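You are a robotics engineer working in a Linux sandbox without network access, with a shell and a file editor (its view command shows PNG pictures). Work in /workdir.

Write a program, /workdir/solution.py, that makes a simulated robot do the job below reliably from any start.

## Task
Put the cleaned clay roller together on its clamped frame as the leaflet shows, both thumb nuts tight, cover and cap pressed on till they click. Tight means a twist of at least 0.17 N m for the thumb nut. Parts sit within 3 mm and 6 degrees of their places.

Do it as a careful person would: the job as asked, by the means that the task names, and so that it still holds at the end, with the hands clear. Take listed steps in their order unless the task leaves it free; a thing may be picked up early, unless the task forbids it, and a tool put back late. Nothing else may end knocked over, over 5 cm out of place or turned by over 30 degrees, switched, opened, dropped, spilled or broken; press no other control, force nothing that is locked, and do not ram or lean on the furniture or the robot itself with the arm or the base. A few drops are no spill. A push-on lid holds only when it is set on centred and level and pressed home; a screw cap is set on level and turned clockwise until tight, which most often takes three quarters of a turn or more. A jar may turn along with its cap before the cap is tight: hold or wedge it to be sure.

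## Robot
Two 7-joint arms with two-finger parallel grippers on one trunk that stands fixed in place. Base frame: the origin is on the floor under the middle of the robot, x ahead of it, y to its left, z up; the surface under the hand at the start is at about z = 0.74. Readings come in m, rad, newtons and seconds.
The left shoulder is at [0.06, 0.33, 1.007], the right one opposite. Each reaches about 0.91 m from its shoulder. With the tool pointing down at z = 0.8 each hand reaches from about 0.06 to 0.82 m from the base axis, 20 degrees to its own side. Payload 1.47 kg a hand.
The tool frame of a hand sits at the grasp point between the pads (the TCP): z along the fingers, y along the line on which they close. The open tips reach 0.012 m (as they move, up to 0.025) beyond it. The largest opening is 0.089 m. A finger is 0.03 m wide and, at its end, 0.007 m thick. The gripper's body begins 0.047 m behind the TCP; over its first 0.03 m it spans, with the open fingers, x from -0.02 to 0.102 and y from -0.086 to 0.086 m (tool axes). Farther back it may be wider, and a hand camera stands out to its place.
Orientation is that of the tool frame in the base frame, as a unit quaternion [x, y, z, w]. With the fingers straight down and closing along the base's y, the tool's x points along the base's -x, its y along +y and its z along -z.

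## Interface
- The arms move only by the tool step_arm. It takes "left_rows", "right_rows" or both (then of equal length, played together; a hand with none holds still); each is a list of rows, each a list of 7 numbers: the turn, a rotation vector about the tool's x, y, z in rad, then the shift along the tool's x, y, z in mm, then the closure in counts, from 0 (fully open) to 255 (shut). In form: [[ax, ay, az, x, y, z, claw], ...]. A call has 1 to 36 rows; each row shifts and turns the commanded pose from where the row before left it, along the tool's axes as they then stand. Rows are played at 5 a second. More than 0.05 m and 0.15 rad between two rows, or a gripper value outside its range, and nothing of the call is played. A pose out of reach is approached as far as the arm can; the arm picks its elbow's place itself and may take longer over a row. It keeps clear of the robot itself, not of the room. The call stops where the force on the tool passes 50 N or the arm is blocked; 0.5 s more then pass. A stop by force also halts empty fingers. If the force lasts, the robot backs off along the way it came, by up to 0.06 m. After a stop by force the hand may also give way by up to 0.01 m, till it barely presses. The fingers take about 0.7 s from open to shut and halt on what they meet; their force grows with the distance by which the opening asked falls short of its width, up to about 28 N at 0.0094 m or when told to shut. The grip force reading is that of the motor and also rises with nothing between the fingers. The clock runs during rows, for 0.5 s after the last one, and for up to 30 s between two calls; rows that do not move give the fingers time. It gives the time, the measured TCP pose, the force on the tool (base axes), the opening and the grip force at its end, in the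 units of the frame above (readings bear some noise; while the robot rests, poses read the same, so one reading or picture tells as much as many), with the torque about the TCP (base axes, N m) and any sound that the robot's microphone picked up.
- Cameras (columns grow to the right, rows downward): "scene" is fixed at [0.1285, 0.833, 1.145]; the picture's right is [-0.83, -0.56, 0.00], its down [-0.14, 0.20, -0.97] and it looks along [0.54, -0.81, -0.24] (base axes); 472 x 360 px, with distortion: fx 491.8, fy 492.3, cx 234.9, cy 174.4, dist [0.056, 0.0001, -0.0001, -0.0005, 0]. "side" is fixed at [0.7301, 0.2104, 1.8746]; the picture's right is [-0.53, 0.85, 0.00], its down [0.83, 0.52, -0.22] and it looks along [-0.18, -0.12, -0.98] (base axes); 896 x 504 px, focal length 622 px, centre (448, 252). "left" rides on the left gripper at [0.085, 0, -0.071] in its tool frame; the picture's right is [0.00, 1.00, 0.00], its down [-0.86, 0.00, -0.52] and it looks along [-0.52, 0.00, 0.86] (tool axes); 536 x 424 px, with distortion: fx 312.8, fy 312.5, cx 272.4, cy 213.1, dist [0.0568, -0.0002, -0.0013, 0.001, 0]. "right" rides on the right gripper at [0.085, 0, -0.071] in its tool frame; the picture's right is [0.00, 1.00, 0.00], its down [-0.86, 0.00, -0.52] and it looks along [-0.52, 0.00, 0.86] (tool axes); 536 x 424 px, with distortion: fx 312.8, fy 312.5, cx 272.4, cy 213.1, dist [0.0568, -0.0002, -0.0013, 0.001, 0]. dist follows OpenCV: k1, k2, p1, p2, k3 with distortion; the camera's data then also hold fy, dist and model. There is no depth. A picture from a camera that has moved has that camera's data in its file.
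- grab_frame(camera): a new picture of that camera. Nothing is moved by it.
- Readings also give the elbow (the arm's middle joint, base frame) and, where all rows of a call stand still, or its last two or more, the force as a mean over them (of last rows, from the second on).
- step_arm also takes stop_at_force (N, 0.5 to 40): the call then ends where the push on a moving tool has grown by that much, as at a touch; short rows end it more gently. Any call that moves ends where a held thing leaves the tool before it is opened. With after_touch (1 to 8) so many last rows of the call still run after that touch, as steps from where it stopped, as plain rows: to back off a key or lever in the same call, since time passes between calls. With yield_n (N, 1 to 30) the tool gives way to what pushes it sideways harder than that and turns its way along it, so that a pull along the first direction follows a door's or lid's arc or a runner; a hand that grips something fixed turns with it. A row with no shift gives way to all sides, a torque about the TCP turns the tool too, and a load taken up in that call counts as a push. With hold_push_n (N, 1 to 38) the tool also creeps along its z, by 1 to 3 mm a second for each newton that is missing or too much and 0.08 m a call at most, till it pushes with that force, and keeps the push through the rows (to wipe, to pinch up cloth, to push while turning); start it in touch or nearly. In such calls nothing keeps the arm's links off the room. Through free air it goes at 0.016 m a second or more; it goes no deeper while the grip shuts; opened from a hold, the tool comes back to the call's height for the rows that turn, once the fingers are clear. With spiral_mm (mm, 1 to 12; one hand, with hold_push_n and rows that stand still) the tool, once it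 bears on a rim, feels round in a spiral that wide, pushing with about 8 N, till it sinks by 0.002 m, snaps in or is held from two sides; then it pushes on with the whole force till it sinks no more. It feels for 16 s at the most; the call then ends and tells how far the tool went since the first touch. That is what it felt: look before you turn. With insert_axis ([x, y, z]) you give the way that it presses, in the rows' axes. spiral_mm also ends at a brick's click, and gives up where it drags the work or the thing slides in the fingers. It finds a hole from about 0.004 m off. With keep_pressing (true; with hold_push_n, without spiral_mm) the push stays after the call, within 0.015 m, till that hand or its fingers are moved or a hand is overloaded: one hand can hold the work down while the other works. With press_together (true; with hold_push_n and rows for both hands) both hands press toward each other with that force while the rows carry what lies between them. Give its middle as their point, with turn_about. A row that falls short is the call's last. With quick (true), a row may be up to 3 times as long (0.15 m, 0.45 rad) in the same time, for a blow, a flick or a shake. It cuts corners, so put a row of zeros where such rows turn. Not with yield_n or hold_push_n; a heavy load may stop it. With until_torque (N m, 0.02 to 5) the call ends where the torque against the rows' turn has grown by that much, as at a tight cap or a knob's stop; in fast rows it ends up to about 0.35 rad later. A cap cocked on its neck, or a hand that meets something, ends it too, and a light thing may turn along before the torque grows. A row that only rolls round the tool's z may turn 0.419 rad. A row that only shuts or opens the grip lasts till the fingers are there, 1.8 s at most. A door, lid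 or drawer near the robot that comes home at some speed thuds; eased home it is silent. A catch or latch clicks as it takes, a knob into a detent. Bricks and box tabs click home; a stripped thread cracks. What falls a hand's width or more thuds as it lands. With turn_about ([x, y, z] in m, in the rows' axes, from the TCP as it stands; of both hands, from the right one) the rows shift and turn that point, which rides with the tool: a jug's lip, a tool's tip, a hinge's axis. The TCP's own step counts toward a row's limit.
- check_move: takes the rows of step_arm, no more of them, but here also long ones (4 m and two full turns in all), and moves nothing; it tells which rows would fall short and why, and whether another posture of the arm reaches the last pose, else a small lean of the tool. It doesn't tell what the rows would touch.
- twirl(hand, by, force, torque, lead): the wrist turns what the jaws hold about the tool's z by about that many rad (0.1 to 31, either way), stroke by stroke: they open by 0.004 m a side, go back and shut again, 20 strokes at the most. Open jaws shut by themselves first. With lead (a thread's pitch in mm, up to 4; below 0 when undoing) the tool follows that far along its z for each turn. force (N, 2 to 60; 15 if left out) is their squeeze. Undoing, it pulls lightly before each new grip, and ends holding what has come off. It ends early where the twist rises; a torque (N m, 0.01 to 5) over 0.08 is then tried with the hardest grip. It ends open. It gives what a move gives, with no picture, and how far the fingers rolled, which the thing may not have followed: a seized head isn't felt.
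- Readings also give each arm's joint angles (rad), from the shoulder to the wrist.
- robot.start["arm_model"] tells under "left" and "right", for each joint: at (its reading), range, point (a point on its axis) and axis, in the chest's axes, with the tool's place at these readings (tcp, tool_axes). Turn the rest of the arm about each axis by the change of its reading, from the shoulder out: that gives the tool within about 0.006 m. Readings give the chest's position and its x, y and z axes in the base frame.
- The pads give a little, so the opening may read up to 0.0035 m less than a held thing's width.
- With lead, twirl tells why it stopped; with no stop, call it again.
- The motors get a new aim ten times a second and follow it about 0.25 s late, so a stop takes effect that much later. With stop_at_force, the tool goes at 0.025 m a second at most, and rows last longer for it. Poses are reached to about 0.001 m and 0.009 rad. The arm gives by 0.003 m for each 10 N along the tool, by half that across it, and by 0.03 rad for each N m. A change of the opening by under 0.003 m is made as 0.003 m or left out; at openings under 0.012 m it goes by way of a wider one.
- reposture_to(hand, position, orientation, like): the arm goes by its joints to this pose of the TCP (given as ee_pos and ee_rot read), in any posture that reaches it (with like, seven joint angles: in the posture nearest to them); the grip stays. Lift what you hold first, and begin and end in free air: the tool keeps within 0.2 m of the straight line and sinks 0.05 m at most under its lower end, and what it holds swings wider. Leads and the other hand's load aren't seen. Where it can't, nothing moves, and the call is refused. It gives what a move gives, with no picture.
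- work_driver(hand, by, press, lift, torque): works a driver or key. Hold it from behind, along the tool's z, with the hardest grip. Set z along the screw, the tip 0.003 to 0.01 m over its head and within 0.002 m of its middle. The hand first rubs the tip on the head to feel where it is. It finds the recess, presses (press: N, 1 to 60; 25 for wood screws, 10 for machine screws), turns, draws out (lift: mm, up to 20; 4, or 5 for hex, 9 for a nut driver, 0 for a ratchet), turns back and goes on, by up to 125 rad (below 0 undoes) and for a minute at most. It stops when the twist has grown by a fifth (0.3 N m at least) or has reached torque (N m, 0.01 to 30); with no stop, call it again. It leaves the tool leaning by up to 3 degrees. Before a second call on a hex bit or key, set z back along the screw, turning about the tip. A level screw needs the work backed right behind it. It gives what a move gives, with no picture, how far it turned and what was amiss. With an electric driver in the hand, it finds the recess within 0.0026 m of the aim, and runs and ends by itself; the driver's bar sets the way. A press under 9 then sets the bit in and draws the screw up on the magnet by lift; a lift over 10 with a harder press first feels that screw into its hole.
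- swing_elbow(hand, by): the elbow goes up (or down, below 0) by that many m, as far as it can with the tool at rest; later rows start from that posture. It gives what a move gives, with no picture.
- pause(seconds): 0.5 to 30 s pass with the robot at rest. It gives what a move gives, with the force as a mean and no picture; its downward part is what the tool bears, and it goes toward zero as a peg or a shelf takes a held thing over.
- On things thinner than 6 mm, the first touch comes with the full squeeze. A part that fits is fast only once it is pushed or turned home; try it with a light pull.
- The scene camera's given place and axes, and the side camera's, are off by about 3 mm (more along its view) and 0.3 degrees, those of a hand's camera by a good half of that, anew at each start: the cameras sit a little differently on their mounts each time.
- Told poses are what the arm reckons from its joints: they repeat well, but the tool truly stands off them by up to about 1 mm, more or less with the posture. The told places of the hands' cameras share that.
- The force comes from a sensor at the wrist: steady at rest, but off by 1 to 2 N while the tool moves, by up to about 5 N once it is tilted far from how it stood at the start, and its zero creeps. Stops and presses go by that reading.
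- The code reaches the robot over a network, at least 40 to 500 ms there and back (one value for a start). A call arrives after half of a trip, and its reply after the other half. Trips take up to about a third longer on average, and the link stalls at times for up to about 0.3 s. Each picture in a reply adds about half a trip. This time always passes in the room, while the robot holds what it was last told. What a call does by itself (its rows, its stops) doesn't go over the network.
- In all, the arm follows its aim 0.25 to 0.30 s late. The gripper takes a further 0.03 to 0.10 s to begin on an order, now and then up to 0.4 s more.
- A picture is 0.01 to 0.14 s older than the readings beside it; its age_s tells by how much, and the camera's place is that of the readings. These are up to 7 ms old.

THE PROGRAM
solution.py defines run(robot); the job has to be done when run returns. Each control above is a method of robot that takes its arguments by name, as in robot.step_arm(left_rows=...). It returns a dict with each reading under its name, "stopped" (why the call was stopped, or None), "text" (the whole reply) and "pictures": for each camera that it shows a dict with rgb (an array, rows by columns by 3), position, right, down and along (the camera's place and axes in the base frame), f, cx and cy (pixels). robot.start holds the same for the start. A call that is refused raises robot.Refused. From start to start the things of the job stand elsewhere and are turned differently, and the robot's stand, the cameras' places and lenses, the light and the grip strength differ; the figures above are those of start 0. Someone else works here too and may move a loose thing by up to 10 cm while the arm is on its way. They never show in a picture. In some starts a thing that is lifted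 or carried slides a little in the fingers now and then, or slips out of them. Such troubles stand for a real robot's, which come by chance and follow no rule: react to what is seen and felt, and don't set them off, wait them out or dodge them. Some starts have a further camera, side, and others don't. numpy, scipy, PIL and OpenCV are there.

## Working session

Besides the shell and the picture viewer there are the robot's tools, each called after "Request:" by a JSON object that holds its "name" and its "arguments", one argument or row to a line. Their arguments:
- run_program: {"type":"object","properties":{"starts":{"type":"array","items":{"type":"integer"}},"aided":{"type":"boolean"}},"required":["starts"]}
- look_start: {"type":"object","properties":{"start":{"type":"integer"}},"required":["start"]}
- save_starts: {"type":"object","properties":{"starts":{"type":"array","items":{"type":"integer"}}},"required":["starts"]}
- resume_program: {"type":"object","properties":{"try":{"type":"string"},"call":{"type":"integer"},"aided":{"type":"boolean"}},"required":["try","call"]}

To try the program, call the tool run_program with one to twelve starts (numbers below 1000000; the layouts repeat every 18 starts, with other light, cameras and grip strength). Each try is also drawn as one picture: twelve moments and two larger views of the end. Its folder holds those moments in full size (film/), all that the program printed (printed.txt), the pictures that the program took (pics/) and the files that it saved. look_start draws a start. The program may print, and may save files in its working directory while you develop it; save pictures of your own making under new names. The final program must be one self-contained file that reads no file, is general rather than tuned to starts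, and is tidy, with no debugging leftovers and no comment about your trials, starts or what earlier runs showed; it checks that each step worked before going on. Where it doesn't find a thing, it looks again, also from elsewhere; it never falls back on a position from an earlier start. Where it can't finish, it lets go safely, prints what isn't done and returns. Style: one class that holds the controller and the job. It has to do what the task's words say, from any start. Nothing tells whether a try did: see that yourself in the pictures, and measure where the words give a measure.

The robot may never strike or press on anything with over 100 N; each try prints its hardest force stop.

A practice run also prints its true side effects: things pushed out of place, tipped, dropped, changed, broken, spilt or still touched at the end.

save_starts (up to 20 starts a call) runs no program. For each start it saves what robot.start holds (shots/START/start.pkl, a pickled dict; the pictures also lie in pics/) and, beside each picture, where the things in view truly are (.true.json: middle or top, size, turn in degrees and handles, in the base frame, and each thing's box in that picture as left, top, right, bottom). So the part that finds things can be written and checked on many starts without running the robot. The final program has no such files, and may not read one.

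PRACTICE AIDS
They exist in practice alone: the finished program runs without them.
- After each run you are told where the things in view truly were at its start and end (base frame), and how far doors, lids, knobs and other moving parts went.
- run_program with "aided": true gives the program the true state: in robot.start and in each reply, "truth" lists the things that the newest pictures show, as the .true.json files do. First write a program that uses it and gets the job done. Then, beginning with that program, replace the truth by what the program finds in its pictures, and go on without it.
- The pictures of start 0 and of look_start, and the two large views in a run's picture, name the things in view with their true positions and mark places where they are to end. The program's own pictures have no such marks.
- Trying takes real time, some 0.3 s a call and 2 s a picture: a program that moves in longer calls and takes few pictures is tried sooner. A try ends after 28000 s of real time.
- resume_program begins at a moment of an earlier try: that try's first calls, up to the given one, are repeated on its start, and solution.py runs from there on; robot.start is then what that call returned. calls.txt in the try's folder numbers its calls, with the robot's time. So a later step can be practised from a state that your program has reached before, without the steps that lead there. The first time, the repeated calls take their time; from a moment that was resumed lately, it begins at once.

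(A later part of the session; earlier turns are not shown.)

View /tmp/v.png

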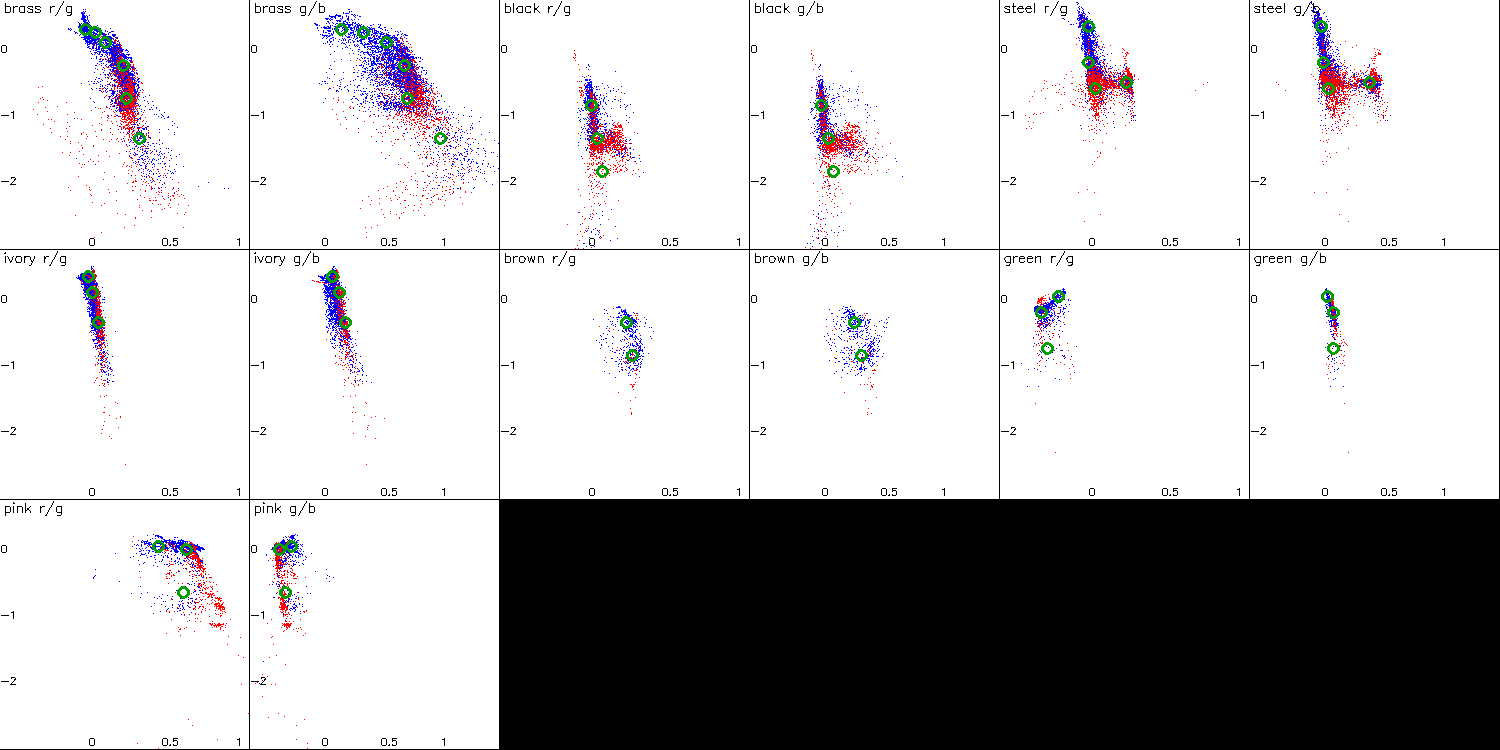

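```bash
cd /workdir && ls && wc -l src/* && cat build.py && cat src/a_head.py src/b_solid.py src/c_parts.py
```

```text
base0.py
build.py
calib1.py
calib2.pkl
calib2.py
calib3.py
colstat.py
colstat2.py
dev.py
dev_aided.py
dev_base.py
dev_log.py
dev_survey.py
dimfit.py
fitleaf.py
fitparts.py
fitparts2.py
frames.json
frames.py
geo.py
lg.sh
mont.py
pics
plantest.py
runs
shades.pkl
shots
shots.py
show.py
solution.py
src
start0
surveys.py
t_flip.py
t_flip2.py
t_loc.py
t_stock.py
t_sweep.py
truth_all.py
   96 src/a_head.py
  108 src/b_solid.py
   93 src/c_parts.py
  172 src/d_hand.py
  208 src/e_see.py
  270 src/f_find.py
  176 src/m_move.py
  100 src/n_look.py
   74 src/o_plan.py
  159 src/p_handle.py
   59 src/q_job.py
 1515 total
import glob,sys
s=''.join(open(f).read() for f in sorted(glob.glob('/workdir/src/*.py')))
for f in sys.argv[1:]: s+='\n\n'+open(f).read()
open('/workdir/solution.py','w').write(s); compile(s,'solution.py','exec'); print(len(s.splitlines()),'lines')
"""Assembles the clay roller on its clamped frame, in the order of the leaflet.

The hand cameras find each part by fitting a model of its edges to their pictures.
Grasps and paths are planned against these models and the arms' reach, and every
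part is set in by feel and checked before the next one is fetched.

Lengths are in mm, angles in degrees unless named otherwise, poses are 4 x 4 matrices.
"""
import contextlib
import functools
import itertools

import cv2
import numpy as np
from scipy.optimize import least_squares
from scipy.spatial.transform import Rotation

X, Y, Z = np.eye(3)


class Record:
    """A bundle of named values."""

    def __init__(self, **values):
        vars(self).update(values)


# ---------------------------------------------------------------- poses

def shift(x=0.0, y=0.0, z=0.0):
    pose = np.eye(4)
    pose[:3, 3] = x, y, z
    return pose


def turn(axis, degrees):
    pose = np.eye(4)
    pose[:3, :3] = cv2.Rodrigues(np.radians(degrees) * np.asarray(axis, float))[0]
    return pose


def inverse(pose):
    result = np.eye(4)
    result[:3, :3] = pose[:3, :3].T
    result[:3, 3] = -pose[:3, :3].T @ pose[:3, 3]
    return result


def apply(pose, points):
    return np.asarray(points, float) @ pose[:3, :3].T + pose[:3, 3]


def unit(vectors):
    vectors = np.asarray(vectors, float)
    return vectors / np.maximum(np.linalg.norm(vectors, axis=-1, keepdims=True), 1e-12)


def nudged(pose, twist, centre):
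    """The pose turned about centre by twist[3:] (degrees) and shifted by twist[:3]."""
    return shift(*(centre + twist[:3])) @ turn(twist[3:], 1) @ shift(*-centre) @ pose


def spin_between(a, b):
    """Rotation vector (rad, in the axes of a) that turns pose a into pose b."""
    return Rotation.from_matrix(a[:3, :3].T @ b[:3, :3]).as_rotvec()


def angle_between(a, b):
    return np.degrees(np.linalg.norm(spin_between(a, b)))


def distance(a, b):
    return np.linalg.norm(a[:3, 3] - b[:3, 3])


def blend(a, b, share):
    pose = a @ turn(spin_between(a, b), np.degrees(share))
    pose[:3, 3] = a[:3, 3] + share * (b[:3, 3] - a[:3, 3])
    return pose


def heading(pose):
    return np.degrees(np.arctan2(pose[1, 0], pose[0, 0]))


def lean(pose):
    return np.degrees(np.arccos(np.clip(pose[2, 2], -1, 1)))


def wrapped(degrees, period=360):
    return (degrees + period / 2) % period - period / 2


def downward(yaw=0.0, pitch=0.0):
    """Tool axes with the fingers down, then pitched away from the camera and turned by yaw."""
    return turn(Z, yaw) @ turn(Y, 180 - pitch)


# ---------------------------------------------------------------- solid models

def ring(corners, start=0.0):
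    angles = np.radians(start) + np.arange(corners) * 2 * np.pi / corners
    return np.c_[np.cos(angles), np.sin(angles)]


def oblong(length, width, radius=0.0):
    """Outline of a rectangle with rounded corners."""
    arc = ring(24)[:7 if radius else 1] * radius
    points = []
    for quarter, (sx, sy) in enumerate(((1, 1), (-1, 1), (-1, -1), (1, -1))):
        centre = sx * (length / 2 - radius), sy * (width / 2 - radius)
        points += list(arc @ turn(Z, 90 * quarter)[:2, :2].T + centre)
    return np.array(points)


def solid(outline, profile, colour=None, at=(0, 0)):
    """An outline stacked along z by a profile of (scale, z); without a colour it is a hole."""
    outline = np.asarray(outline, float)
    dense = np.concatenate([np.linspace(a, b, 40, endpoint=False)
                            for a, b in zip(outline, np.roll(outline, -1, 0))])
    angles = np.linspace(-np.pi, np.pi, 1441)
    radii = np.interp(angles, np.arctan2(dense[:, 1], dense[:, 0]), np.hypot(*dense.T),
                      period=2 * np.pi)
    return Record(outline=outline, profile=np.array(profile, float), colour=colour,
                  at=np.array(at, float), radii=radii)


def turned(profile, colour=None, at=(0, 0)):
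    return solid(ring(40), profile, colour, at)


def slab(outline, bottom, top, colour=None, at=(0, 0)):
    return solid(outline, [(1, bottom), (1, top)], colour, at)


def within(body, points):
    scale, height = body.profile.T
    result = (points[:, 2] > height[0]) & (points[:, 2] < height[-1])
    x, y = (points[result, :2] - body.at).T
    rim = body.radii[np.rint((np.arctan2(y, x) + np.pi) * 720 / np.pi).astype(int)]
    result[result] = np.hypot(x, y) < rim * np.interp(points[result, 2], height, scale)
    return result


def inside(solids, points):
    flat = points.reshape(-1, 3)
    filled = np.zeros(len(flat), bool)
    for body in solids:
        if body.colour:
            filled |= within(body, flat)
    for body in solids:
        if not body.colour:
            filled[filled] = ~within(body, flat[filled])
    return filled.reshape(points.shape[:-1])


def edges_of(body, spacing):
    """Rows of (point, direction, normal on one side, normal on the other) along all edges."""
    rings = np.array([np.c_[body.outline * scale + body.at, np.full(len(body.outline), z)]
                      for scale, z in body.profile])
    along = np.roll(rings, -1, 1) - rings
    rise = np.diff(rings + along / 2, axis=0)
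    faces = unit(np.cross(along[:-1] + along[1:], rise)) * (1 if body.colour else -1)
    caps = np.tile(Z, (1, len(body.outline), 1))
    stacked = np.concatenate([-caps, faces, caps])
    level = np.stack([rings, along, stacked[:-1], stacked[1:]], -2).reshape(-1, 4, 3)
    upright = np.stack([rings[:-1], np.diff(rings, axis=0), np.roll(faces, 1, 1), faces], -2)
    lines = np.concatenate([level, upright.reshape(-1, 4, 3)])
    lengths = np.linalg.norm(lines[:, 1], axis=1)
    counts = np.ceil(lengths / spacing).astype(int)
    rows = np.repeat(lines, counts, axis=0)
    rows[:, 0] += rows[:, 1] * np.concatenate([(np.arange(n) + 0.5) / n for n in counts if n])[:, None]
    rows[:, 1] = unit(rows[:, 1])
    return rows


def thinned(points, spacing):
    return points[np.unique(np.floor(points / spacing), axis=0, return_index=True)[1]]


def build(solids, name, colour, symmetry, spacing=1.5, twins=(0,), stances=((0, 0),), bands=()):
    """A model: its edges, and a skin of surface points with their normals and colours. It repeats
    every symmetry degrees (0 if it is round), and looks much the same at the headings in twins."""
    edges = np.concatenate([edges_of(body, spacing) for body in solids])
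    outward = unit(edges[:, 2] + edges[:, 3])
    edges = edges[~inside(solids, edges[:, 0] + 0.3 * outward)
                  & inside(solids, edges[:, 0] - 0.3 * outward)]
    low, high = edges[:, 0].min(0), edges[:, 0].max(0)
    axes = [np.linspace(a + 0.4, b - 0.4, int((b - a) / spacing) + 2) for a, b in zip(low, high)]
    grid = np.stack(np.meshgrid(*axes, indexing='ij'), -1).reshape(-1, 3)
    grid = grid[inside(solids, grid)]
    around = np.concatenate([np.eye(3), -np.eye(3)])
    bare = ~inside(solids, grid[:, None] + spacing * around)
    skin, normals = grid[bare.any(1)], unit(bare[bare.any(1)] @ around)
    colours = np.empty(len(skin), object)
    for body in solids:
        if body.colour:
            colours[within(body, skin)] = body.colour
    sharp = np.sum(edges[:, 2] * edges[:, 3], 1) < 0.85
    cloud = thinned(np.concatenate([edges[:, 0], skin]), spacing)
    return Record(solids=solids, name=name, colour=colour, symmetry=symmetry, twins=twins, stances=stances,
                  bands=bands, edges=edges, sharp=sharp, skin=skin, normals=normals, colours=colours,
                  cloud=cloud, coarse=thinned(cloud, 6), low=low, high=high,
                  centre=(low + high) / 2, radius=np.linalg.norm(high - low) / 2)


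# ---------------------------------------------------------------- the parts

TABLE = 740.0
FRONT, BACK = (51.1, -12.5), (51.1, 12.5)
RODS = (-58.2, -13.0), (-4.1, 13.0)
SQUARE = oblong(1, 1)


def cheek_outline():
    wide, narrow = oblong(152, 65.7, 7), oblong(152, 53.6, 7)
    taper = np.array([(28.6, 32.85), (15.8, 26.8)])
    return np.concatenate([wide[:7], taper, narrow[7:21], taper[::-1] * (1, -1), wide[21:]])


def teeth_outline():
    tooth = np.array([(9.7, -1.5), (14.3, -0.6), (14.3, 0.6), (9.7, 1.5)])
    return np.concatenate([tooth @ turn(Z, 30 * k)[:2, :2].T for k in range(12)])


def hole(radius, bottom, top, at=(0, 0)):
    return turned([(radius, bottom), (radius, top)], None, at)


def band(width, bottom, top, spins=None, at=(0, 0)):
    """A stretch of a part that the pads can hold; spins lists the headings, if not all will do."""
    return Record(width=width, bottom=bottom, top=top, spins=spins, at=at)


def roller(name, length):
    return build([turned([(3.5, 0), (5, 2), (5, 15), (11, 15), (11, 114), (5, 114), (5, 125)], 'steel'),
                  solid(SQUARE, [(7, 125), (7, length - 4), (3.6, length)], 'steel')],
                 name, 'steel', 90, 2.0, stances=[LYING], bands=[band(22, 96, 114), band(22, 60, 96)])


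# A stance is a tilt and the heading of the side that the part is tipped onto.
UPRIGHT, LYING, INVERTED = (0, 0), (90, 0), (180, 0)

FRAME = build([slab(oblong(240, 119.5), 0.3, 11.3, 'wood'), slab(cheek_outline(), 11.3, 29.5, 'green')]
              + [hole(8, 18, 29.5, at) for at in (FRONT, BACK)]
              + [turned([(4, 29.5), (4, 162), (2.5, 165.5)], 'steel', at) for at in RODS]
              + [slab(oblong(34, 20), 11.3, 33.5, 'black', (u, 0)) for u in (-88.5, 88.5)]
              + [solid(ring(6, 30), [(6.1, 33.5), (6.1, 38.2)], 'steel', (u, 0)) for u in (-92, 92)],
              'frame', 'green', 360, 2.5, twins=(0, 180))
BOARD = build([slab(oblong(195, 159.4), 0.3, 20.3, 'wood')], 'parts board', 'wood', 180, 3.5)
SHEET = build([slab(oblong(456, 316), -2, 0, 'paper', (0, 158))], 'leaflet', 'paper', 360, 5.0)
BUSH = build([turned([(7.1, 0), (7.1, 9.4), (9.55, 9.4), (9.55, 17)], 'brass'), hole(5.8, 0, 17)],
             'bush', 'brass', 0, stances=[UPRIGHT, INVERTED, (78, 0)], bands=[band(19, 9.4, 17), band(14.2, 0, 9.4)])
LONG_ROLLER, SHORT_ROLLER = roller('long roller', 167), roller('short roller', 144)
TUBE = build([turned([(7.8, 0), (7.8, 108.6)], 'black'), hole(4.5, 0, 108.6)], 'spacer tube', 'black', 0, 2.0,
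             stances=[UPRIGHT, LYING], bands=[band(15.6, 87, 108.6)])
PLATE = build([slab(cheek_outline(), 0.4, 11.2, 'green')]
              + [hole(5.7, 0.4, 11.2, at) for at in (FRONT, BACK)] + [hole(4.6, 0.4, 11.2, at) for at in RODS],
              'side plate', 'green', 360, 2.0, twins=(0, 180), bands=[band(54, 0, 12, (0, 180), (-3, 0))])
NUT = build([turned([(7.7, 0), (7.7, 5.2), (12.1, 5.2), (12.1, 16)], 'brass'), hole(4.9, 0, 16)],
            'thumb nut', 'brass', 0, stances=[UPRIGHT, INVERTED, LYING, (50, 0)], bands=[band(24.5, 5.2, 16)])
GEAR = build([slab(teeth_outline(), 0, 6.3, 'ivory'), turned([(9, 6.3), (9, 15.8)], 'ivory'),
              slab(7.7 * SQUARE, 0, 15.8)], 'gear', 'ivory', 90, twins=(0, 30, 60),
             stances=[UPRIGHT, INVERTED, (119, 0)], bands=[band(18, 7, 16), band(28.4, 0, 6.3)])
COVER = build([slab(oblong(37, 62, 5), 0, 20.6, 'pink'), slab(oblong(33, 58, 3), 0, 18.4),
               hole(5.8, 18.3, 20.6, (0, -12.6))], 'cover', 'pink', 360, twins=(0, 180),
              stances=[UPRIGHT, INVERTED, (90, 90), (90, 270), LYING, (90, 180)],
              bands=[band(37, 7, 21, (90, 270)), band(62, 7, 21, (0, 180))])
CRANK = build([turned([(9.55, 0), (9.55, 9)], 'steel'), slab(oblong(63, 10), 0, 4.8, 'steel', (31.5, 0)),
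               turned([(7.9, 4.8), (8.9, 7.5), (8.9, 38.5), (6, 42.8)], 'brown', (54, 0)), slab(8.2 * SQUARE, 0, 9)],
              'crank', 'brown', 360, stances=[UPRIGHT, LYING, (90, 180)],
              bands=[band(19, 0, 9, (0, 180)), band(17.8, 12, 38, at=(54, 0))])
CAP = build([turned([(8.9, 0), (8.9, 13.7), (6, 16.8)], 'black'), hole(5.5, 0, 14)],
            'cap', 'black', 0, stances=[UPRIGHT, INVERTED, LYING], bands=[band(18, 2, 14)])

# Where parts stand on the parts board, in its axes or in those turned by a half turn.
SLOTS = {LONG_ROLLER: [(64.7, 50, 6)], SHORT_ROLLER: [(-2.2, 50, 6)], TUBE: [(-69.6, 50, 21), (-69.6, -50, 21)],
         BUSH: [(64.7, -50, 10.9), (-2.2, -50, 10.9)]}


def step(model, at, height, entry, yaw=0.0, fixing=None):
    """A part's seat on the frame, how far above it the part first engages, and what makes it fast.
    That sets how far the fingers may be skew to the part's axis."""
    return Record(model=model, seat=shift(*at, height) @ turn(Z, yaw), entry=entry, fixing=fixing,
                  skew={'thread': 0, 'click': 16}.get(fixing, 90))


LEAFLET = [step(BUSH, BACK, 21.5, 9, fixing='push'), step(BUSH, FRONT, 21.5, 9, fixing='push'),
           step(LONG_ROLLER, FRONT, 23, 15), step(SHORT_ROLLER, BACK, 23, 165, yaw=15),
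           step(TUBE, RODS[1], 30, 136), step(TUBE, RODS[0], 30, 136),
           step(PLATE, (0, 0), 138.5, 51),
           step(NUT, RODS[1], 151, 15, fixing='thread'), step(NUT, RODS[0], 151, 15, fixing='thread'),
           step(GEAR, FRONT, 151, 39), step(GEAR, BACK, 151, 16, yaw=15),
           step(COVER, (FRONT[0], 0), 151, 39, fixing='click'),
           step(CRANK, FRONT, 172, 18),
           step(CAP, FRONT, 181, 9, fixing='click')]
UNSCREWED = 8.0  # how far above its seat a thumb nut meets the thread
```

```bash
cd /workdir && cat src/d_hand.py src/e_see.py src/f_find.py
```

```text
# ---------------------------------------------------------------- the hand

OPEN = 88.8
SLACK = 9.0  # the fingers open this much wider than the part
HOVER = 55.0  # the hand stops this far above a grasp to look
EASY = 6.0  # the cost of a grasp that needs no second thought
CAMERA_MOUNT = shift(85.0, 0, -70.5) @ turn(Y, -31.13) @ turn(Z, 90)


def tip_reach(opening):
    """How far the fingertips stand beyond the TCP; their linkage swings on a circle."""
    return np.sqrt(55.0 ** 2 - (opening / 2 - 8.9) ** 2) - 30.0


def hand_boxes(opening):
    """Boxes (low corner, high corner) in tool axes that enclose the hand; the pads come first."""
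    w, tip = opening / 2, tip_reach(opening)
    finger = [((-16, w, tip - 40), (16, w + 7, tip)),
              ((-9, w + 7, tip - 42), (9, w + 13, tip - 10)),
              ((-15, min(w + 3, 16), -50), (15, w + 20, tip - 40)),
              ((-8, w + 20, tip - 60), (8, w + 34, tip - 46)),
              ((-8, w + 20, tip - 100), (8, min(w + 53, 88), tip - 58))]
    boxes = []
    for (x0, y0, z0), (x1, y1, z1) in finger:
        boxes += [((x0, y0, z0), (x1, y1, z1)), ((x0, -y1, z0), (x1, -y0, z1))]
    boxes += [((-25, -55, -80), (34, 55, -46)), ((-32, -55, -120), (36, 55, -80)),
              ((-38, -55, -180), (38, 55, -120)), ((-59, -18, -121), (-30, 18, -79)),
              ((36, -6, -128), (76, 6, -94)), ((73, -16, -102), (113, 16, -64))]
    return np.array(boxes, float)


def cropped(points, low, high):
    for axis in (2, 0, 1):
        points = points.compress((points[:, axis] > low[axis]) & (points[:, axis] < high[axis]), 0)
    return points


def box_gaps(boxes, points):
    """Signed distance from each box (rows) to each point (columns)."""
    x, y, z = (np.maximum(boxes[:, :1, k] - points[:, k], points[:, k] - boxes[:, 1:, k]) for k in range(3))
    outside = np.sqrt(np.maximum(x, 0) ** 2 + np.maximum(y, 0) ** 2 + np.maximum(z, 0) ** 2)
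    return outside + np.minimum(np.maximum(np.maximum(x, y), z), 0)


def hand_room(tool, opening, cloud, least):
    """Gaps (8 at most) from the fingers, their links and the hand's body to the table or the cloud,
    or None if one is under the least. Links and body need more room, so theirs are scaled down."""
    boxes, gaps = hand_boxes(opening), []
    middles, halves = apply(tool, boxes.mean(1)), np.ptp(boxes, axis=1) @ np.abs(tool[:3, :3]).T / 2
    for group, scale in ((slice(0, 4), 1.0), (slice(4, 10), 2.0), (slice(10, None), 2.5)):
        low, high = (middles - halves)[group].min(0), (middles + halves)[group].max(0)
        near = cropped(cloud, low - 8 * scale, high + 8 * scale)
        near = cropped(apply(inverse(tool), near), boxes[group, 0].min(0) - 8 * scale,
                       boxes[group, 1].max(0) + 8 * scale)
        gaps.append(box_gaps(boxes[group], near).min(initial=low[2] - TABLE) / scale)
        if gaps[-1] < least:
            return None
    return np.minimum(gaps, 8.0)


def behind_boxes(boxes, eye, points):
    """Which points a box hides from the eye."""
    rays = points - eye
    spans = (boxes[:, :, None] - eye) / np.where(np.abs(rays) < 1e-9, 1e-9, rays)
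    enter, leave = spans.min(1).max(2), spans.max(1).min(2)
    return ((enter < leave) & (enter > 0) & (enter < 1)).any(0)


@functools.cache
def holds(model):
    """The ways to hold this part, each with the tool's poses (in the part's axes) at its headings."""
    found = []
    for rank, stretch in enumerate(model.bands):
        spine = np.linspace((*stretch.at, stretch.bottom), (*stretch.at, stretch.top), 30)
        tip, length = tip_reach(stretch.width), stretch.top - stretch.bottom
        spins = np.array(stretch.spins or range(0, 360, 15))
        axes = np.array([shift(*spine.mean(0)) @ turn(Z, spin) for spin in spins])
        for pitch, aside, depth in itertools.product(range(-165, 181, 15), (0, -5, 5, -10, 10),
                                                     (0, 1.5, 3, 4.5, 6, 9, 12)):
            grasps = axes @ downward(0, pitch) @ shift(-aside, 0, depth - tip)
            x, _, z = apply(inverse(grasps[0]), spine).T
            contact = length * np.mean((np.abs(x) < 14) & (z < tip - 0.3))
            if contact > 3 and box_gaps(hand_boxes(stretch.width + 4),
                                        apply(inverse(grasps[0]), model.cloud)).min() > 1.2:
                cost = rank + (aside / 10) ** 2 + 2 * (min(length, 16) / min(contact, 16) - 1) + 0.02 * depth
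                found.append(Record(width=stretch.width, spins=spins, grasps=grasps, cost=cost,
                                    skew=abs(pitch) + abs(aside) / 10))
    return found


def tilt_cost(tools):
    """A cost that rises as the fingers leave the vertical, or close along a slope."""
    slope, tilt = np.abs(tools[:, 2, 1]), np.degrees(np.arccos(np.clip(-tools[:, 2, 2], -1, 1)))
    return np.where((tilt < 63) & (slope < 0.35), 0.25 * (tilt / 15) ** 1.5 + 20 * slope ** 2, np.inf)


def best_leg(model, choices, source, target):
    """The best hand, hold and grasp to take a part from one station to another."""
    bounds = [hold.cost + sum(tilt_cost(station.pose @ hold.grasps).min() for station in (source, target))
              for hold in choices]
    best, tried = Record(cost=np.inf), 0
    for index in np.argsort(bounds):
        hold = choices[index]
        if bounds[index] >= best.cost or tried > 14:
            break
        if hold.cost + source.costs(hold).min() >= best.cost:
            continue
        costs = hold.cost + source.costs(hold)[:, :, None] + target.costs(hold)[:, None]
        costs[:, np.subtract.outer(hold.spins, hold.spins) % (model.symmetry or 15) != 0] = np.inf
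        side, first, second = np.unravel_index(np.argmin(costs), costs.shape)
        tried += costs.min() < np.inf
        if costs.min() < best.cost:
            best = Record(cost=costs.min(), hand=HANDS[side], width=hold.width, grasp=hold.grasps[first],
                          target=target.pose @ hold.grasps[second] @ inverse(hold.grasps[first]), final=target.final)
    return best


# ---------------------------------------------------------------- the arm

HANDS = 'left', 'right'
ARM_LENGTH, WRIST_BACK, WRIST_ASIDE = 649.0, 247.0, 76.0


def wrist_of(shoulder, tool):
    """The wrist's centre, and the twist of its last joint (0 with the camera facing away)."""
    flange = tool[:3, 3] - WRIST_BACK * tool[:3, 2]
    away = unit((flange - shoulder) @ tool[:3, :3] * (1, 1, 0))
    return flange - WRIST_ASIDE * tool[:3, :3] @ away, -np.degrees(np.arctan2(away[1], away[0]))


def tool_at(shoulder, position, axis, twist):
    """The tool's pose at this position, pointing along axis, with that twist of the wrist."""
    across = unit(np.cross(axis, position - shoulder))
    pose = shift(*position)
    pose[:3, :3] = np.c_[np.cross(across, axis), across, axis]
    return pose @ turn(Z, twist)


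def strain(shoulder, tool):
    """A cost that rises toward the limits of the arm's reach and of its wrist."""
    wrist, twist = wrist_of(shoulder, tool)
    slack = ARM_LENGTH - np.linalg.norm(wrist - shoulder)
    if not 6 < slack < 500 or abs(twist) > 166:
        return np.inf
    return (max(45 - slack, slack - 430, 0) / 25) ** 2 + (max(abs(twist) - 130, 0) / 25) ** 2


def arm_room(shoulder, tool, cloud):
    """The gap between the cloud and the wrist or the forearm, taken at its lowest."""
    wrist = wrist_of(shoulder, tool)[0]
    spine = np.r_[np.linspace(tool[:3, 3] - 190 * tool[:3, 2], tool[:3, 3] - WRIST_BACK * tool[:3, 2], 2),
                  np.linspace(wrist, (wrist + shoulder) / 2, 7)]
    high = cloud[cloud[:, 2] > spine[:, 2].min() - 80]
    return np.linalg.norm(high - spine[:, None], axis=2).min(initial=spine[:, 2].min() - TABLE) - 55


def eased(path, stride=45.0):
    """Poses along path(0 to 1), one for each row, starting and ending gently."""
    fine = [path(share) for share in np.linspace(0, 1, 13)]
    effort = 12 * max(max(distance(a, b) / stride, angle_between(a, b) / 7.5) for a, b in zip(fine, fine[1:]))
    return [path(s * s * (3 - 2 * s)) for s in np.linspace(0, 1, int(1.5 * effort) + 3)[1:]]


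def straight(start, goal, stride=45.0):
    return eased(lambda share: blend(start, goal, share), stride)


def rows_along(poses, claw):
    return [[*map(float, spin_between(a, b)), *map(float, apply(inverse(a), b[:3, 3])), claw]
            for a, b in zip(poses, poses[1:])]


# ---------------------------------------------------------------- pictures

def told_camera(picture):
    pose = shift(*1000 * np.array(picture['position']))
    pose[:3, :3] = Rotation.from_matrix(np.c_[picture['right'], picture['down'], picture['along']]).as_matrix()
    return pose


def gradients(rgb, blur):
    """The picture smoothed, its colour gradients, and the brightness to measure them against."""
    smooth = cv2.GaussianBlur(np.asarray(rgb, np.float32), (0, 0), blur)
    return Record(rgb=smooth, level=cv2.GaussianBlur(smooth.mean(2), (0, 0), 2.0)[..., None] + 30,
                  slopes=[cv2.Scharr(smooth, -1, *order, scale=1 / 32) for order in ((1, 0), (0, 1))])


def make_shot(picture, tool, opening):
    """A hand camera's picture with its gradients, its lens and the state of the hand."""
    lens = np.array([[picture['f'], 0, picture['cx']],
                     [0, picture.get('fy', picture['f']), picture['cy']], [0, 0, 1.0]])
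    return Record(**vars(gradients(picture['rgb'], 0.7)), tool=tool, opening=opening, lens=lens,
                  dist=np.array(picture.get('dist', [0] * 5), float))


def project(shot, points):
    local = (points - shot.pose[:3, 3]) @ shot.pose[:3, :3]
    depth = np.maximum(local[..., 2], 1.0)
    x, y = np.clip(local[..., 0] / depth, -3, 3), np.clip(local[..., 1] / depth, -3, 3)
    k1, k2, p1, p2, k3 = shot.dist
    r = x * x + y * y
    gain = 1 + r * (k1 + r * (k2 + r * k3))
    u = x * gain + 2 * p1 * x * y + p2 * (r + 2 * x * x)
    v = y * gain + 2 * p2 * x * y + p1 * (r + 2 * y * y)
    return np.stack([u, v], -1) * shot.lens.diagonal()[:2] + shot.lens[:2, 2]


def on_level(shot, pixels, z):
    """Where the rays through these pixels meet the level plane at height z."""
    flat = cv2.undistortPoints(np.array(pixels, float).reshape(-1, 1, 2), shot.lens, shot.dist)[:, 0]
    rays = np.c_[flat, np.ones(len(flat))] @ shot.pose[:3, :3].T
    return shot.pose[:3, 3] + rays * ((z - shot.pose[2, 3]) / np.minimum(rays[:, 2:], -1e-3))


def sample(image, pixels):
    flat = pixels.reshape(-1, 2).astype(np.float32)
    rows = np.resize(flat, (len(flat) // 1024 + 1, 1024, 2))
    values = cv2.remap(image, rows, None, cv2.INTER_LINEAR, borderMode=cv2.BORDER_REPLICATE)
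    return values.reshape(-1, image.shape[2])[:len(flat)].reshape(pixels.shape[:-1] + image.shape[2:])


def in_view(shot, points, margin=0.5):
    """Which points lie in the picture and are not hidden by the fingers."""
    pixels = project(shot, points)
    seen = np.all((pixels > 3) & (pixels < np.array(shot.rgb.shape[1::-1]) - 4), 1)
    seen &= (points - shot.pose[:3, 3]) @ shot.pose[:3, 2] > 20
    to_tool = inverse(shot.tool)
    fingers = hand_boxes(shot.opening)[:-3] + np.array([[-margin], [margin]])
    seen[seen] = ~behind_boxes(fingers, apply(to_tool, shot.pose[:3, 3]), apply(to_tool, points[seen]))
    return seen


def hidden_by(model, pose, eye, points, start=0.6):
    """Which points the model, standing at this pose, hides from the eye."""
    to_model = inverse(pose)
    points = apply(to_model, points)
    rays = unit(apply(to_model, eye) - points)
    spans = (np.array([model.low, model.high])[:, None] - points) / np.where(rays == 0, 1e-9, rays)
    enter, leave = np.maximum(spans.min(0).max(1), start), spans.max(0).min(1)
    hidden = enter < leave
    steps = enter[hidden, None] + (leave - enter)[hidden, None] * np.linspace(0, 1, 36) ** 1.6
    hidden[hidden] = inside(model.solids, points[hidden, None] + rays[hidden, None] * steps[..., None]).any(1)
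    return hidden


def visible(shot, points, others):
    seen = in_view(shot, points)
    for model, pose in others:
        seen[seen] = ~hidden_by(model, pose, shot.pose[:3, 3], points[seen])
    return seen


def facing_edges(model, eye):
    """Points and directions of the edges that the eye sees (model axes), and which are outlines."""
    facing = np.einsum('nkj,nj->nk', model.edges[:, 2:], eye - model.edges[:, 0]) > 0
    outline = facing[:, 0] != facing[:, 1]
    chosen = np.flatnonzero(outline | (model.sharp & facing[:, 0]))
    lifted = model.edges[chosen, 0] + 0.15 * (model.edges[chosen, 2] + model.edges[chosen, 3])
    chosen = chosen[~hidden_by(model, np.eye(4), eye, lifted)]
    return model.edges[chosen, 0], model.edges[chosen, 1], outline[chosen]


def facing_skin(model, eye, count=200):
    """Some of the surface points that the eye sees (model axes), and their colours."""
    chosen = np.flatnonzero(np.sum(model.normals * unit(eye - model.skin), 1) > 0.4)
    chosen = np.random.default_rng(0).permutation(chosen)[:count]
    chosen = chosen[~hidden_by(model, np.eye(4), eye, model.skin[chosen] + 2.5 * model.normals[chosen])]
    return model.skin[chosen], model.colours[chosen]


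def in_sight(facing, model, pose, shot, others=()):
    """Those of the model's facing edges or skin that show in the picture."""
    found = facing(model, apply(inverse(pose), shot.pose[:3, 3]))
    seen = visible(shot, apply(pose, found[0]), others)
    return [values[seen] for values in found]


def picture_normals(shot, points, directions):
    pixels = project(shot, points)
    along = unit(project(shot, points + 0.1 * directions) - pixels)
    return pixels, np.stack([along[..., 1], -along[..., 0]], -1)


def edge_strength(shot, pixels, normals):
    """The colour gradient across an edge with these normals, less a share of that along it."""
    dx, dy = (sample(slope, pixels) for slope in shot.slopes)
    across = np.linalg.norm(dx * normals[..., :1] + dy * normals[..., 1:], axis=-1)
    along = np.linalg.norm(dy * normals[..., :1] - dx * normals[..., 1:], axis=-1)
    return np.maximum(across - 0.7 * along, 0)


def nearest_edges(shot, pixels, normals, reach):
    """For each pixel the offset, along its normal, of the likeliest edge, and its clearness (0 to 1)."""
    offsets = np.arange(-reach - 0.5, reach + 0.6, 0.5)
    strength = edge_strength(shot, pixels[:, None] + offsets[:, None] * normals[:, None], normals[:, None])
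    before, here, after = strength[:, :-2], strength[:, 1:-1], strength[:, 2:]
    contrast = here / sample(shot.level, pixels)
    clearness = np.where((here >= before) & (here > after), contrast ** 2 / (contrast ** 2 + 0.04 ** 2), 0)
    best = np.argmax(clearness * np.exp(-0.8 * (offsets[1:-1] / reach) ** 2), 1)
    pick = np.arange(len(pixels)), best
    fine = 0.25 * (after - before)[pick] / np.maximum((2 * here - before - after)[pick], 1e-6)
    return offsets[1:-1][best] + np.clip(fine, -0.25, 0.25), clearness[pick]


def fit(model, pose, shots, spread, reaches=(5, 3, 2, 1.5), axes=np.eye(3), others=(), pivot=None):
< truncated lines 308-373 >
...       offsets, clearness = nearest_edges(shot, pixels, normals, reach)
            found = pixels + offsets[:, None] * normals
            sides = [sample(shot.rgb, found + side * normals).max(1) for side in (-2.5, 2.5)]
            dark_on_light = np.minimum(*sides) < 0.6 * np.maximum(*sides)
            marks.append((points, found, normals, clearness * dark_on_light))
        state = least_squares(lambda x: np.r_[misfit(x, marks), x * np.sqrt(len(shots)) * 0.5], state,
                              loss='soft_l1' if reach > 5 else 'cauchy', f_scale=reach / 3).x
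    return seat(state)


# ---------------------------------------------------------------- finding things

# Shades of each material: log(red / green), log(green / blue) and log(brightness), less the table's.
SHADES = {'table': [(0, 0, 0.05), (0, 0.02, -0.3)],
          'shade': [(0, 0, 0.05), (0, 0.02, -0.3), (0.03, 0.05, -0.7)],
          'paper': [(0.02, 0.1, 0.35), (0.03, 0.12, 0.1)],
          'wood': [(0.23, 0.37, -0.05), (0.14, 0.2, 0.1), (0.27, 0.4, -0.6)],
          'brass': [(-0.02, 0.17, 0.35), (0.05, 0.35, 0.3), (0.12, 0.55, 0.15), (0.24, 0.7, -0.2),
                    (0.26, 0.72, -0.7), (0.35, 1, -1.3)],
          'ivory': [(0, 0.09, 0.4), (0.03, 0.15, 0.15), (0.07, 0.2, -0.3)],
          'brown': [(0.26, 0.28, -0.3), (0.3, 0.34, -0.8)],
          'pink': [(0.67, -0.35, 0.05), (0.48, -0.25, 0.1), (0.65, -0.3, -0.6)],
          'green': [(-0.32, 0.1, -0.15), (-0.2, 0.05, 0.1), (-0.28, 0.1, -0.7)],
          'black': [(0.02, 0, -0.8), (0.06, 0.06, -1.3), (0.1, 0.1, -1.8)],
          'steel': [(0, 0, 0.4), (0, 0.02, -0.15), (0.05, 0.06, -0.55), (0.26, 0.4, -0.45)]}
SHADE_SPREAD = np.array([0.09, 0.14, 0.3], np.float32)
LIKELY, SURE = 0.3, 0.45  # credits of a sighting
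SURVEY = [(540, 590), (430, 400), (640, 400), (640, 130), (430, 130),
          (430, -140), (640, -140), (640, -410), (430, -410), (540, -600)]
LOOKOUTS = list(itertools.product((420, 660), (520, 270, 20, -230, -480, -700)))
MAP_CORNER, MAP_CELL, MAP_SHAPE = (100, -900), 3, (330, 600)
LEDGES = 0.0, 11.5, 20.3, 29.5, 150.0  # the table, the frame's foot, the parts board, the cheek, the side plate


def shades_of(rgb):
    red, green, blue = np.moveaxis(np.log(rgb + 6), -1, 0)
    return np.stack([red - green, green - blue, (red + green + blue) / 3], -1)


def commonest_shade(shades, guess):
    """The centre of the cluster of shades that lies nearest to the guess."""
    for width in (0.1, 0.07, 0.05, 0.04, 0.04):
        weights = np.exp(-np.sum(((shades - guess) / (width, width, 0.5)) ** 2, 1))
        guess = (weights @ shades + 20 * guess) / (weights.sum() + 20)
    return guess


def likeness(shot, pixels, material):
    """How much (0 to 1) the picture looks like that material at these pixels."""
    shades = (shades_of(sample(shot.rgb, pixels)) - shot.grey)[..., None, :]
    return np.exp(-0.5 * np.min(np.sum(((shades - SHADES[material]) / SHADE_SPREAD) ** 2, -1), -1))


def pixel_grid(shot, spacing):
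    height, width = shot.rgb.shape[:2]
    return np.mgrid[4:width - 4:spacing, 4:height - 4:spacing].reshape(2, -1).T


def colour_match(model, pose, shots, others=()):
    """The share of the model's surface in view that has its colour in the pictures."""
    matches = [[]]
    for shot in shots:
        points, colours = in_sight(facing_skin, model, pose, shot, others)
        pixels = project(shot, apply(pose, points))
        matches += [likeness(shot, pixels[colours == colour], colour) for colour in set(colours)]
    matches = np.concatenate(matches)
    return matches.sum() / (len(matches) + 10)


def resting(model, stance):
    """The model's pose when it rests on the table in this stance, its centre over the origin."""
    pose = turn(X, stance[0]) @ turn(Z, stance[1]) @ shift(*-model.centre)
    return shift(z=TABLE - (apply(pose, model.cloud)[:, 2].min() if stance[0] else -model.centre[2])) @ pose


@functools.cache
def tipped(model, stance):
    """The stance with as much more tilt as still lets the part fall back into it."""
    heights = [apply(resting(model, (stance[0] + extra, stance[1])), model.skin.mean(0))[2]
               for extra in range(10, 90, 5)]
    return stance[0] + 0.6 * (10 + 5 * np.argmax(np.diff(heights) < 0)), stance[1]


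def cells(points):
    """Indices of these points in a map of the table."""
    return tuple(np.clip((points[..., k] - MAP_CORNER[k]) // MAP_CELL, 0, MAP_SHAPE[k] - 1).astype(int)
                 for k in (0, 1))


def height_map(things):
    heights = np.zeros(MAP_SHAPE, np.float32)
    for model, pose in things:
        points = apply(pose, model.cloud)
        np.maximum.at(heights, cells(points), points[:, 2] - TABLE)
    return cv2.morphologyEx(heights, cv2.MORPH_CLOSE, np.ones((3, 3)))


def ledges(others):
    """Heights over the table at which a thing may stand, each with a map of where it can."""
    heights = height_map([other for other in others if other[0] in (FRAME, BOARD, PLATE)])
    return [(level, cv2.dilate(np.uint8(np.abs(heights - level) < 3), np.ones((7, 7))) > 0) for level in LEDGES]


def edge_match(shot, view, grain, points, directions):
    """How well (0 to 1) edges at these points agree with the gradients of a blurred view."""
    pixels, normals = picture_normals(shot, points, directions)
    contrast = grain * edge_strength(view, pixels, normals) / sample(view.level, pixels)[..., 0]
    return contrast / (contrast + 0.03)


def grain_of(model, shot, centre):
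    """The blur (pixels) at which the model still shows its shape."""
    return max(model.radius * shot.lens[0, 0] / np.linalg.norm(shot.pose[:3, 3] - centre) / 13, 1)


def sweep(model, stance, shot, floors, others):
    """Tries a resting pose at every heading on all that has its colour; gives the best (score, pose) pairs."""
    eye = apply(inverse(stance), (0, 0, TABLE + 370))
    edges, directions, _ = facing_edges(model, eye)
    skin, colours = facing_skin(model, eye, 600)
    inland = np.linalg.norm(skin[:, None] - edges, axis=2).min(1) * (colours == model.colour)
    anchor = apply(stance, skin[np.argmax(inland)])
    grain = grain_of(model, shot, on_level(shot, shot.lens[:2, 2], TABLE)[0])
    view = gradients(shot.rgb, grain)
    pixels = pixel_grid(shot, 1.3 * grain)
    pixels = pixels[likeness(shot, pixels, model.colour) > np.maximum(likeness(shot, pixels, 'table'), 0.25)]
    if not len(pixels):
        return []
    parts = [other for other in others if other[0].bands]
    spots = [on_level(shot, pixels, anchor[2] + level) for level, _ in floors]
    unclaimed = visible(shot, on_level(shot, pixels, TABLE), parts)
    spots = np.concatenate([points[where[cells(points)] & unclaimed] for points, (_, where) in zip(spots, floors)])
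    spots = spots[visible(shot, spots, others)]
    period = model.symmetry if abs(stance[2, 2]) > 0.9 else 360
    spins = [turn(Z, yaw) @ shift(*-anchor) @ stance for yaw in np.arange(0, period or 1, 7.5)]
    spot, spin = np.indices((len(spots), len(spins))).reshape(2, -1)
    scores, random = np.zeros(len(spot)), np.random.default_rng(0)

    def placed(points):
        return np.array([apply(pose, points) for pose in spins])[spin] + spots[spot, None]

    for samples, kept in ((6, 12000), (14, 2000), (40, 300), (100, 300)):
        picked = random.integers(len(edges), size=samples)
        points = placed(edges[picked])
        scores += edge_match(shot, view, grain, points, placed(edges[picked] + directions[picked]) - points).sum(1)
        picked = random.integers(len(skin), size=samples // 2)
        for colour in set(colours[picked]):
            scores += likeness(shot, project(shot, placed(skin[picked][colours[picked] == colour])), colour).sum(1)
        best = np.argsort(-scores)[:kept]
        scores, spot, spin = scores[best], spot[best], spin[best]
    return distinct(model, [(score / 240, shift(*spots[i]) @ spins[k]) for score, i, k in zip(scores, spot, spin)], 4)


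def distinct(model, scored, count):
    """The best of these (score, pose) pairs that differ from one another."""
    chosen = []
    for score, pose in sorted(scored, key=lambda pair: -pair[0]):
        marks = apply(pose, model.centre + model.radius * np.array([0 * Z, Z, X * (model.symmetry == 360)]))
        if all(np.linalg.norm(marks - other, axis=1).max() > 0.35 * model.radius for *_, other in chosen):
            chosen.append((score, pose, marks))
            if len(chosen) == count:
                break
    return [(score, pose) for score, pose, _ in chosen]


def polish(model, pose, shots, reach, others=(), axes=np.eye(3), pivot=None):
    """Searches for a better pose within that reach (along and about the axes), in ever finer rounds."""
    basis, random = np.kron(np.eye(2), axes) * np.array(reach, float), np.random.default_rng(0)
    centre = apply(pose, model.centre if pivot is None else pivot)
    views = []
    for shot in shots:
        points, directions, _ = in_sight(facing_edges, model, pose, shot, others)
        skin, colours = in_sight(facing_skin, model, pose, shot, others)
        if len(points) > 15:
            picked, grain = random.integers(len(points), size=70), min(grain_of(model, shot, centre), 3)
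            views.append((shot, gradients(shot.rgb, grain), grain, apply(pose, points[picked]),
                          directions[picked] @ pose[:3, :3].T, apply(pose, skin[colours == model.colour][:25])))
    states = random.uniform(-1, 1, (700, 6))
    for scatter in (0.2, 0.1, 0.05, 0.0):
        twists = states @ basis.T
        spins, scores = Rotation.from_rotvec(np.radians(twists[:, 3:])).as_matrix(), np.zeros(len(states))

        def moved(points):
            return (points - centre) @ spins.transpose(0, 2, 1) + (centre + twists[:, None, :3])

        for shot, view, grain, points, directions, skin in views:
            scores += edge_match(shot, view, grain, moved(points), directions).sum(1)
            scores += likeness(shot, project(shot, moved(skin)), model.colour).sum(1)
        best = states[np.argsort(-scores)[:12]]
        states = np.clip(np.r_[best, np.repeat(best, 16, 0) + random.normal(0, scatter, (192, 6))], -1, 1)
    return nudged(pose, basis @ best[0], centre) if views else pose


def credit(model, pose, shots, support, others):
    """How sure (0 to 1) it is that the model stands at this pose, by its edges and its colours."""
    return support * np.sqrt(colour_match(model, pose, shots, others))


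def neighbours(model, pose, others):
    centre = apply(pose, model.centre)
    return [(other, place) for other, place in others
            if np.linalg.norm(apply(place, other.centre) - centre) < other.radius + model.radius + 90]


def plausible(model, pose, shots, others):
    """Whether the model would stand clear of the other things, with bare table or one of them around it."""
    others, points = neighbours(model, pose, others), apply(pose, model.coarse)
    centre = apply(pose, model.centre)
    core, rim = points - 3 * unit(points - centre), points + 9 * unit((points - centre) * (1, 1, 0))
    for other, place in others:
        if (inside(other.solids, apply(inverse(place), core)).mean() > 0.25
                or other.bands and model.bands and np.linalg.norm(apply(place, other.centre) - centre) < 15):
            return False
    rim[:, 2] = TABLE + 0.5
    around = [likeness(shot, project(shot, rim[visible(shot, rim, [(model, pose), *others])]), 'shade')
              for shot in shots]
    return model in (FRAME, PLATE) or np.mean(np.concatenate([np.ones(8), *around]) > 0.3) > 0.6


def examine(model, pose, shots, others, reach):
    """Settles a pose that may be off by that reach, or turned to a like heading. Gives (credit, pose)."""
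    near = neighbours(model, pose, others)
    seeing = [shot for shot in shots if in_view(shot, apply(pose, model.coarse)).mean() > 0.3]
    level = abs(pose[2, 2]) > 0.9
    spin = 10 if model.symmetry or not level else 0
    starts = [(pose, 0.25, 0.2) if level else (pose, 0.8, 8)]
    if model is PLATE:
        starts = [(shift(*pose[:2, 3], TABLE) @ turn(Z, heading(pose)), 0.25, 0.2), (pose, 3, 12)]
    results = []
    for start, lift, tipping in starts:
        if reach:
            start = polish(model, start, seeing, (reach, reach, 4 * (lift - 0.25), tipping, tipping, spin), near)
        for yaw in model.twins if reach else (0,):
            twin = start @ shift(*model.centre) @ turn(Z, yaw) @ shift(*-model.centre)
            twin, support = fit(model, twin, seeing, (3, 3, lift, tipping / 2, tipping / 2, spin / 2), others=near)
            if not level and not model.symmetry:
                twin = twin @ turn(Z, np.degrees(np.arctan2(-twin[2, 0], twin[2, 1])))
            sunk = max(TABLE - apply(twin, model.cloud)[:, 2].min(), 0)
            results.append((credit(model, twin, seeing, support, near) * (1 - 0.02 * lift - 0.03 * sunk), twin))
    return max(results, key=lambda result: result[0])


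def locate(model, shots, others, stances):
    """The likeliest places of such a thing as (credit, pose) pairs; what is partly out of view counts less."""
    floors = ledges(others)[:None if model.bands else 1]
    found = []
    for stance in stances:
        guesses = [guess for shot in shots for guess in sweep(model, resting(model, stance), shot, floors, others)]
        found += [examine(model, pose, shots, others, 13) for _, pose in distinct(model, guesses, 6)]
    return [(score * np.any([in_view(shot, apply(pose, model.coarse)) for shot in shots], 0).mean(), pose)
            for score, pose in found if plausible(model, pose, shots, others)]


def map_points(z):
    x, y = (np.indices(MAP_SHAPE) + 0.5) * MAP_CELL + np.reshape(MAP_CORNER, (2, 1, 1))
    return np.dstack([x, y, np.full(MAP_SHAPE, z)])


def material_maps(shots, z, materials):
    """For each material a map of its mean likeness at height z; 0 where no picture shows."""
    points = map_points(z).reshape(-1, 3)
    sums, counts = np.zeros((len(materials), len(points)), np.float32), np.zeros(len(points), np.float32)
    for shot in shots:
        seen = in_view(shot, points, 2)
        sums[:, seen] += [likeness(shot, project(shot, points[seen]), material) for material in materials]
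        counts += seen
    return (sums / np.maximum(counts, 1)).reshape(-1, *MAP_SHAPE)


def leaflet_pose(contrast, frame):
    """Finds the leaflet by the line behind the frame where the table gives way to paper."""
    strip = np.array(list(itertools.product(range(-210, 211, 20), (-12, -7.5, -3, 3, 7.5, 12), [0])))
    spots = frame[:3, 3] + list(itertools.product(range(100, 400, 2), range(-200, 201, 10), [0]))
    yaws = np.arange(-114, -65, 2)
    scores = np.array([contrast[cells(spots[:, None] + apply(turn(Z, yaw), strip))] @ np.sign(strip[:, 1])
                       for yaw in yaws])
    yaw, spot = np.unravel_index(np.argmax(scores), scores.shape)
    return shift(*spots[spot]) @ turn(Z, yaws[yaw]) @ turn(X, 61)
```

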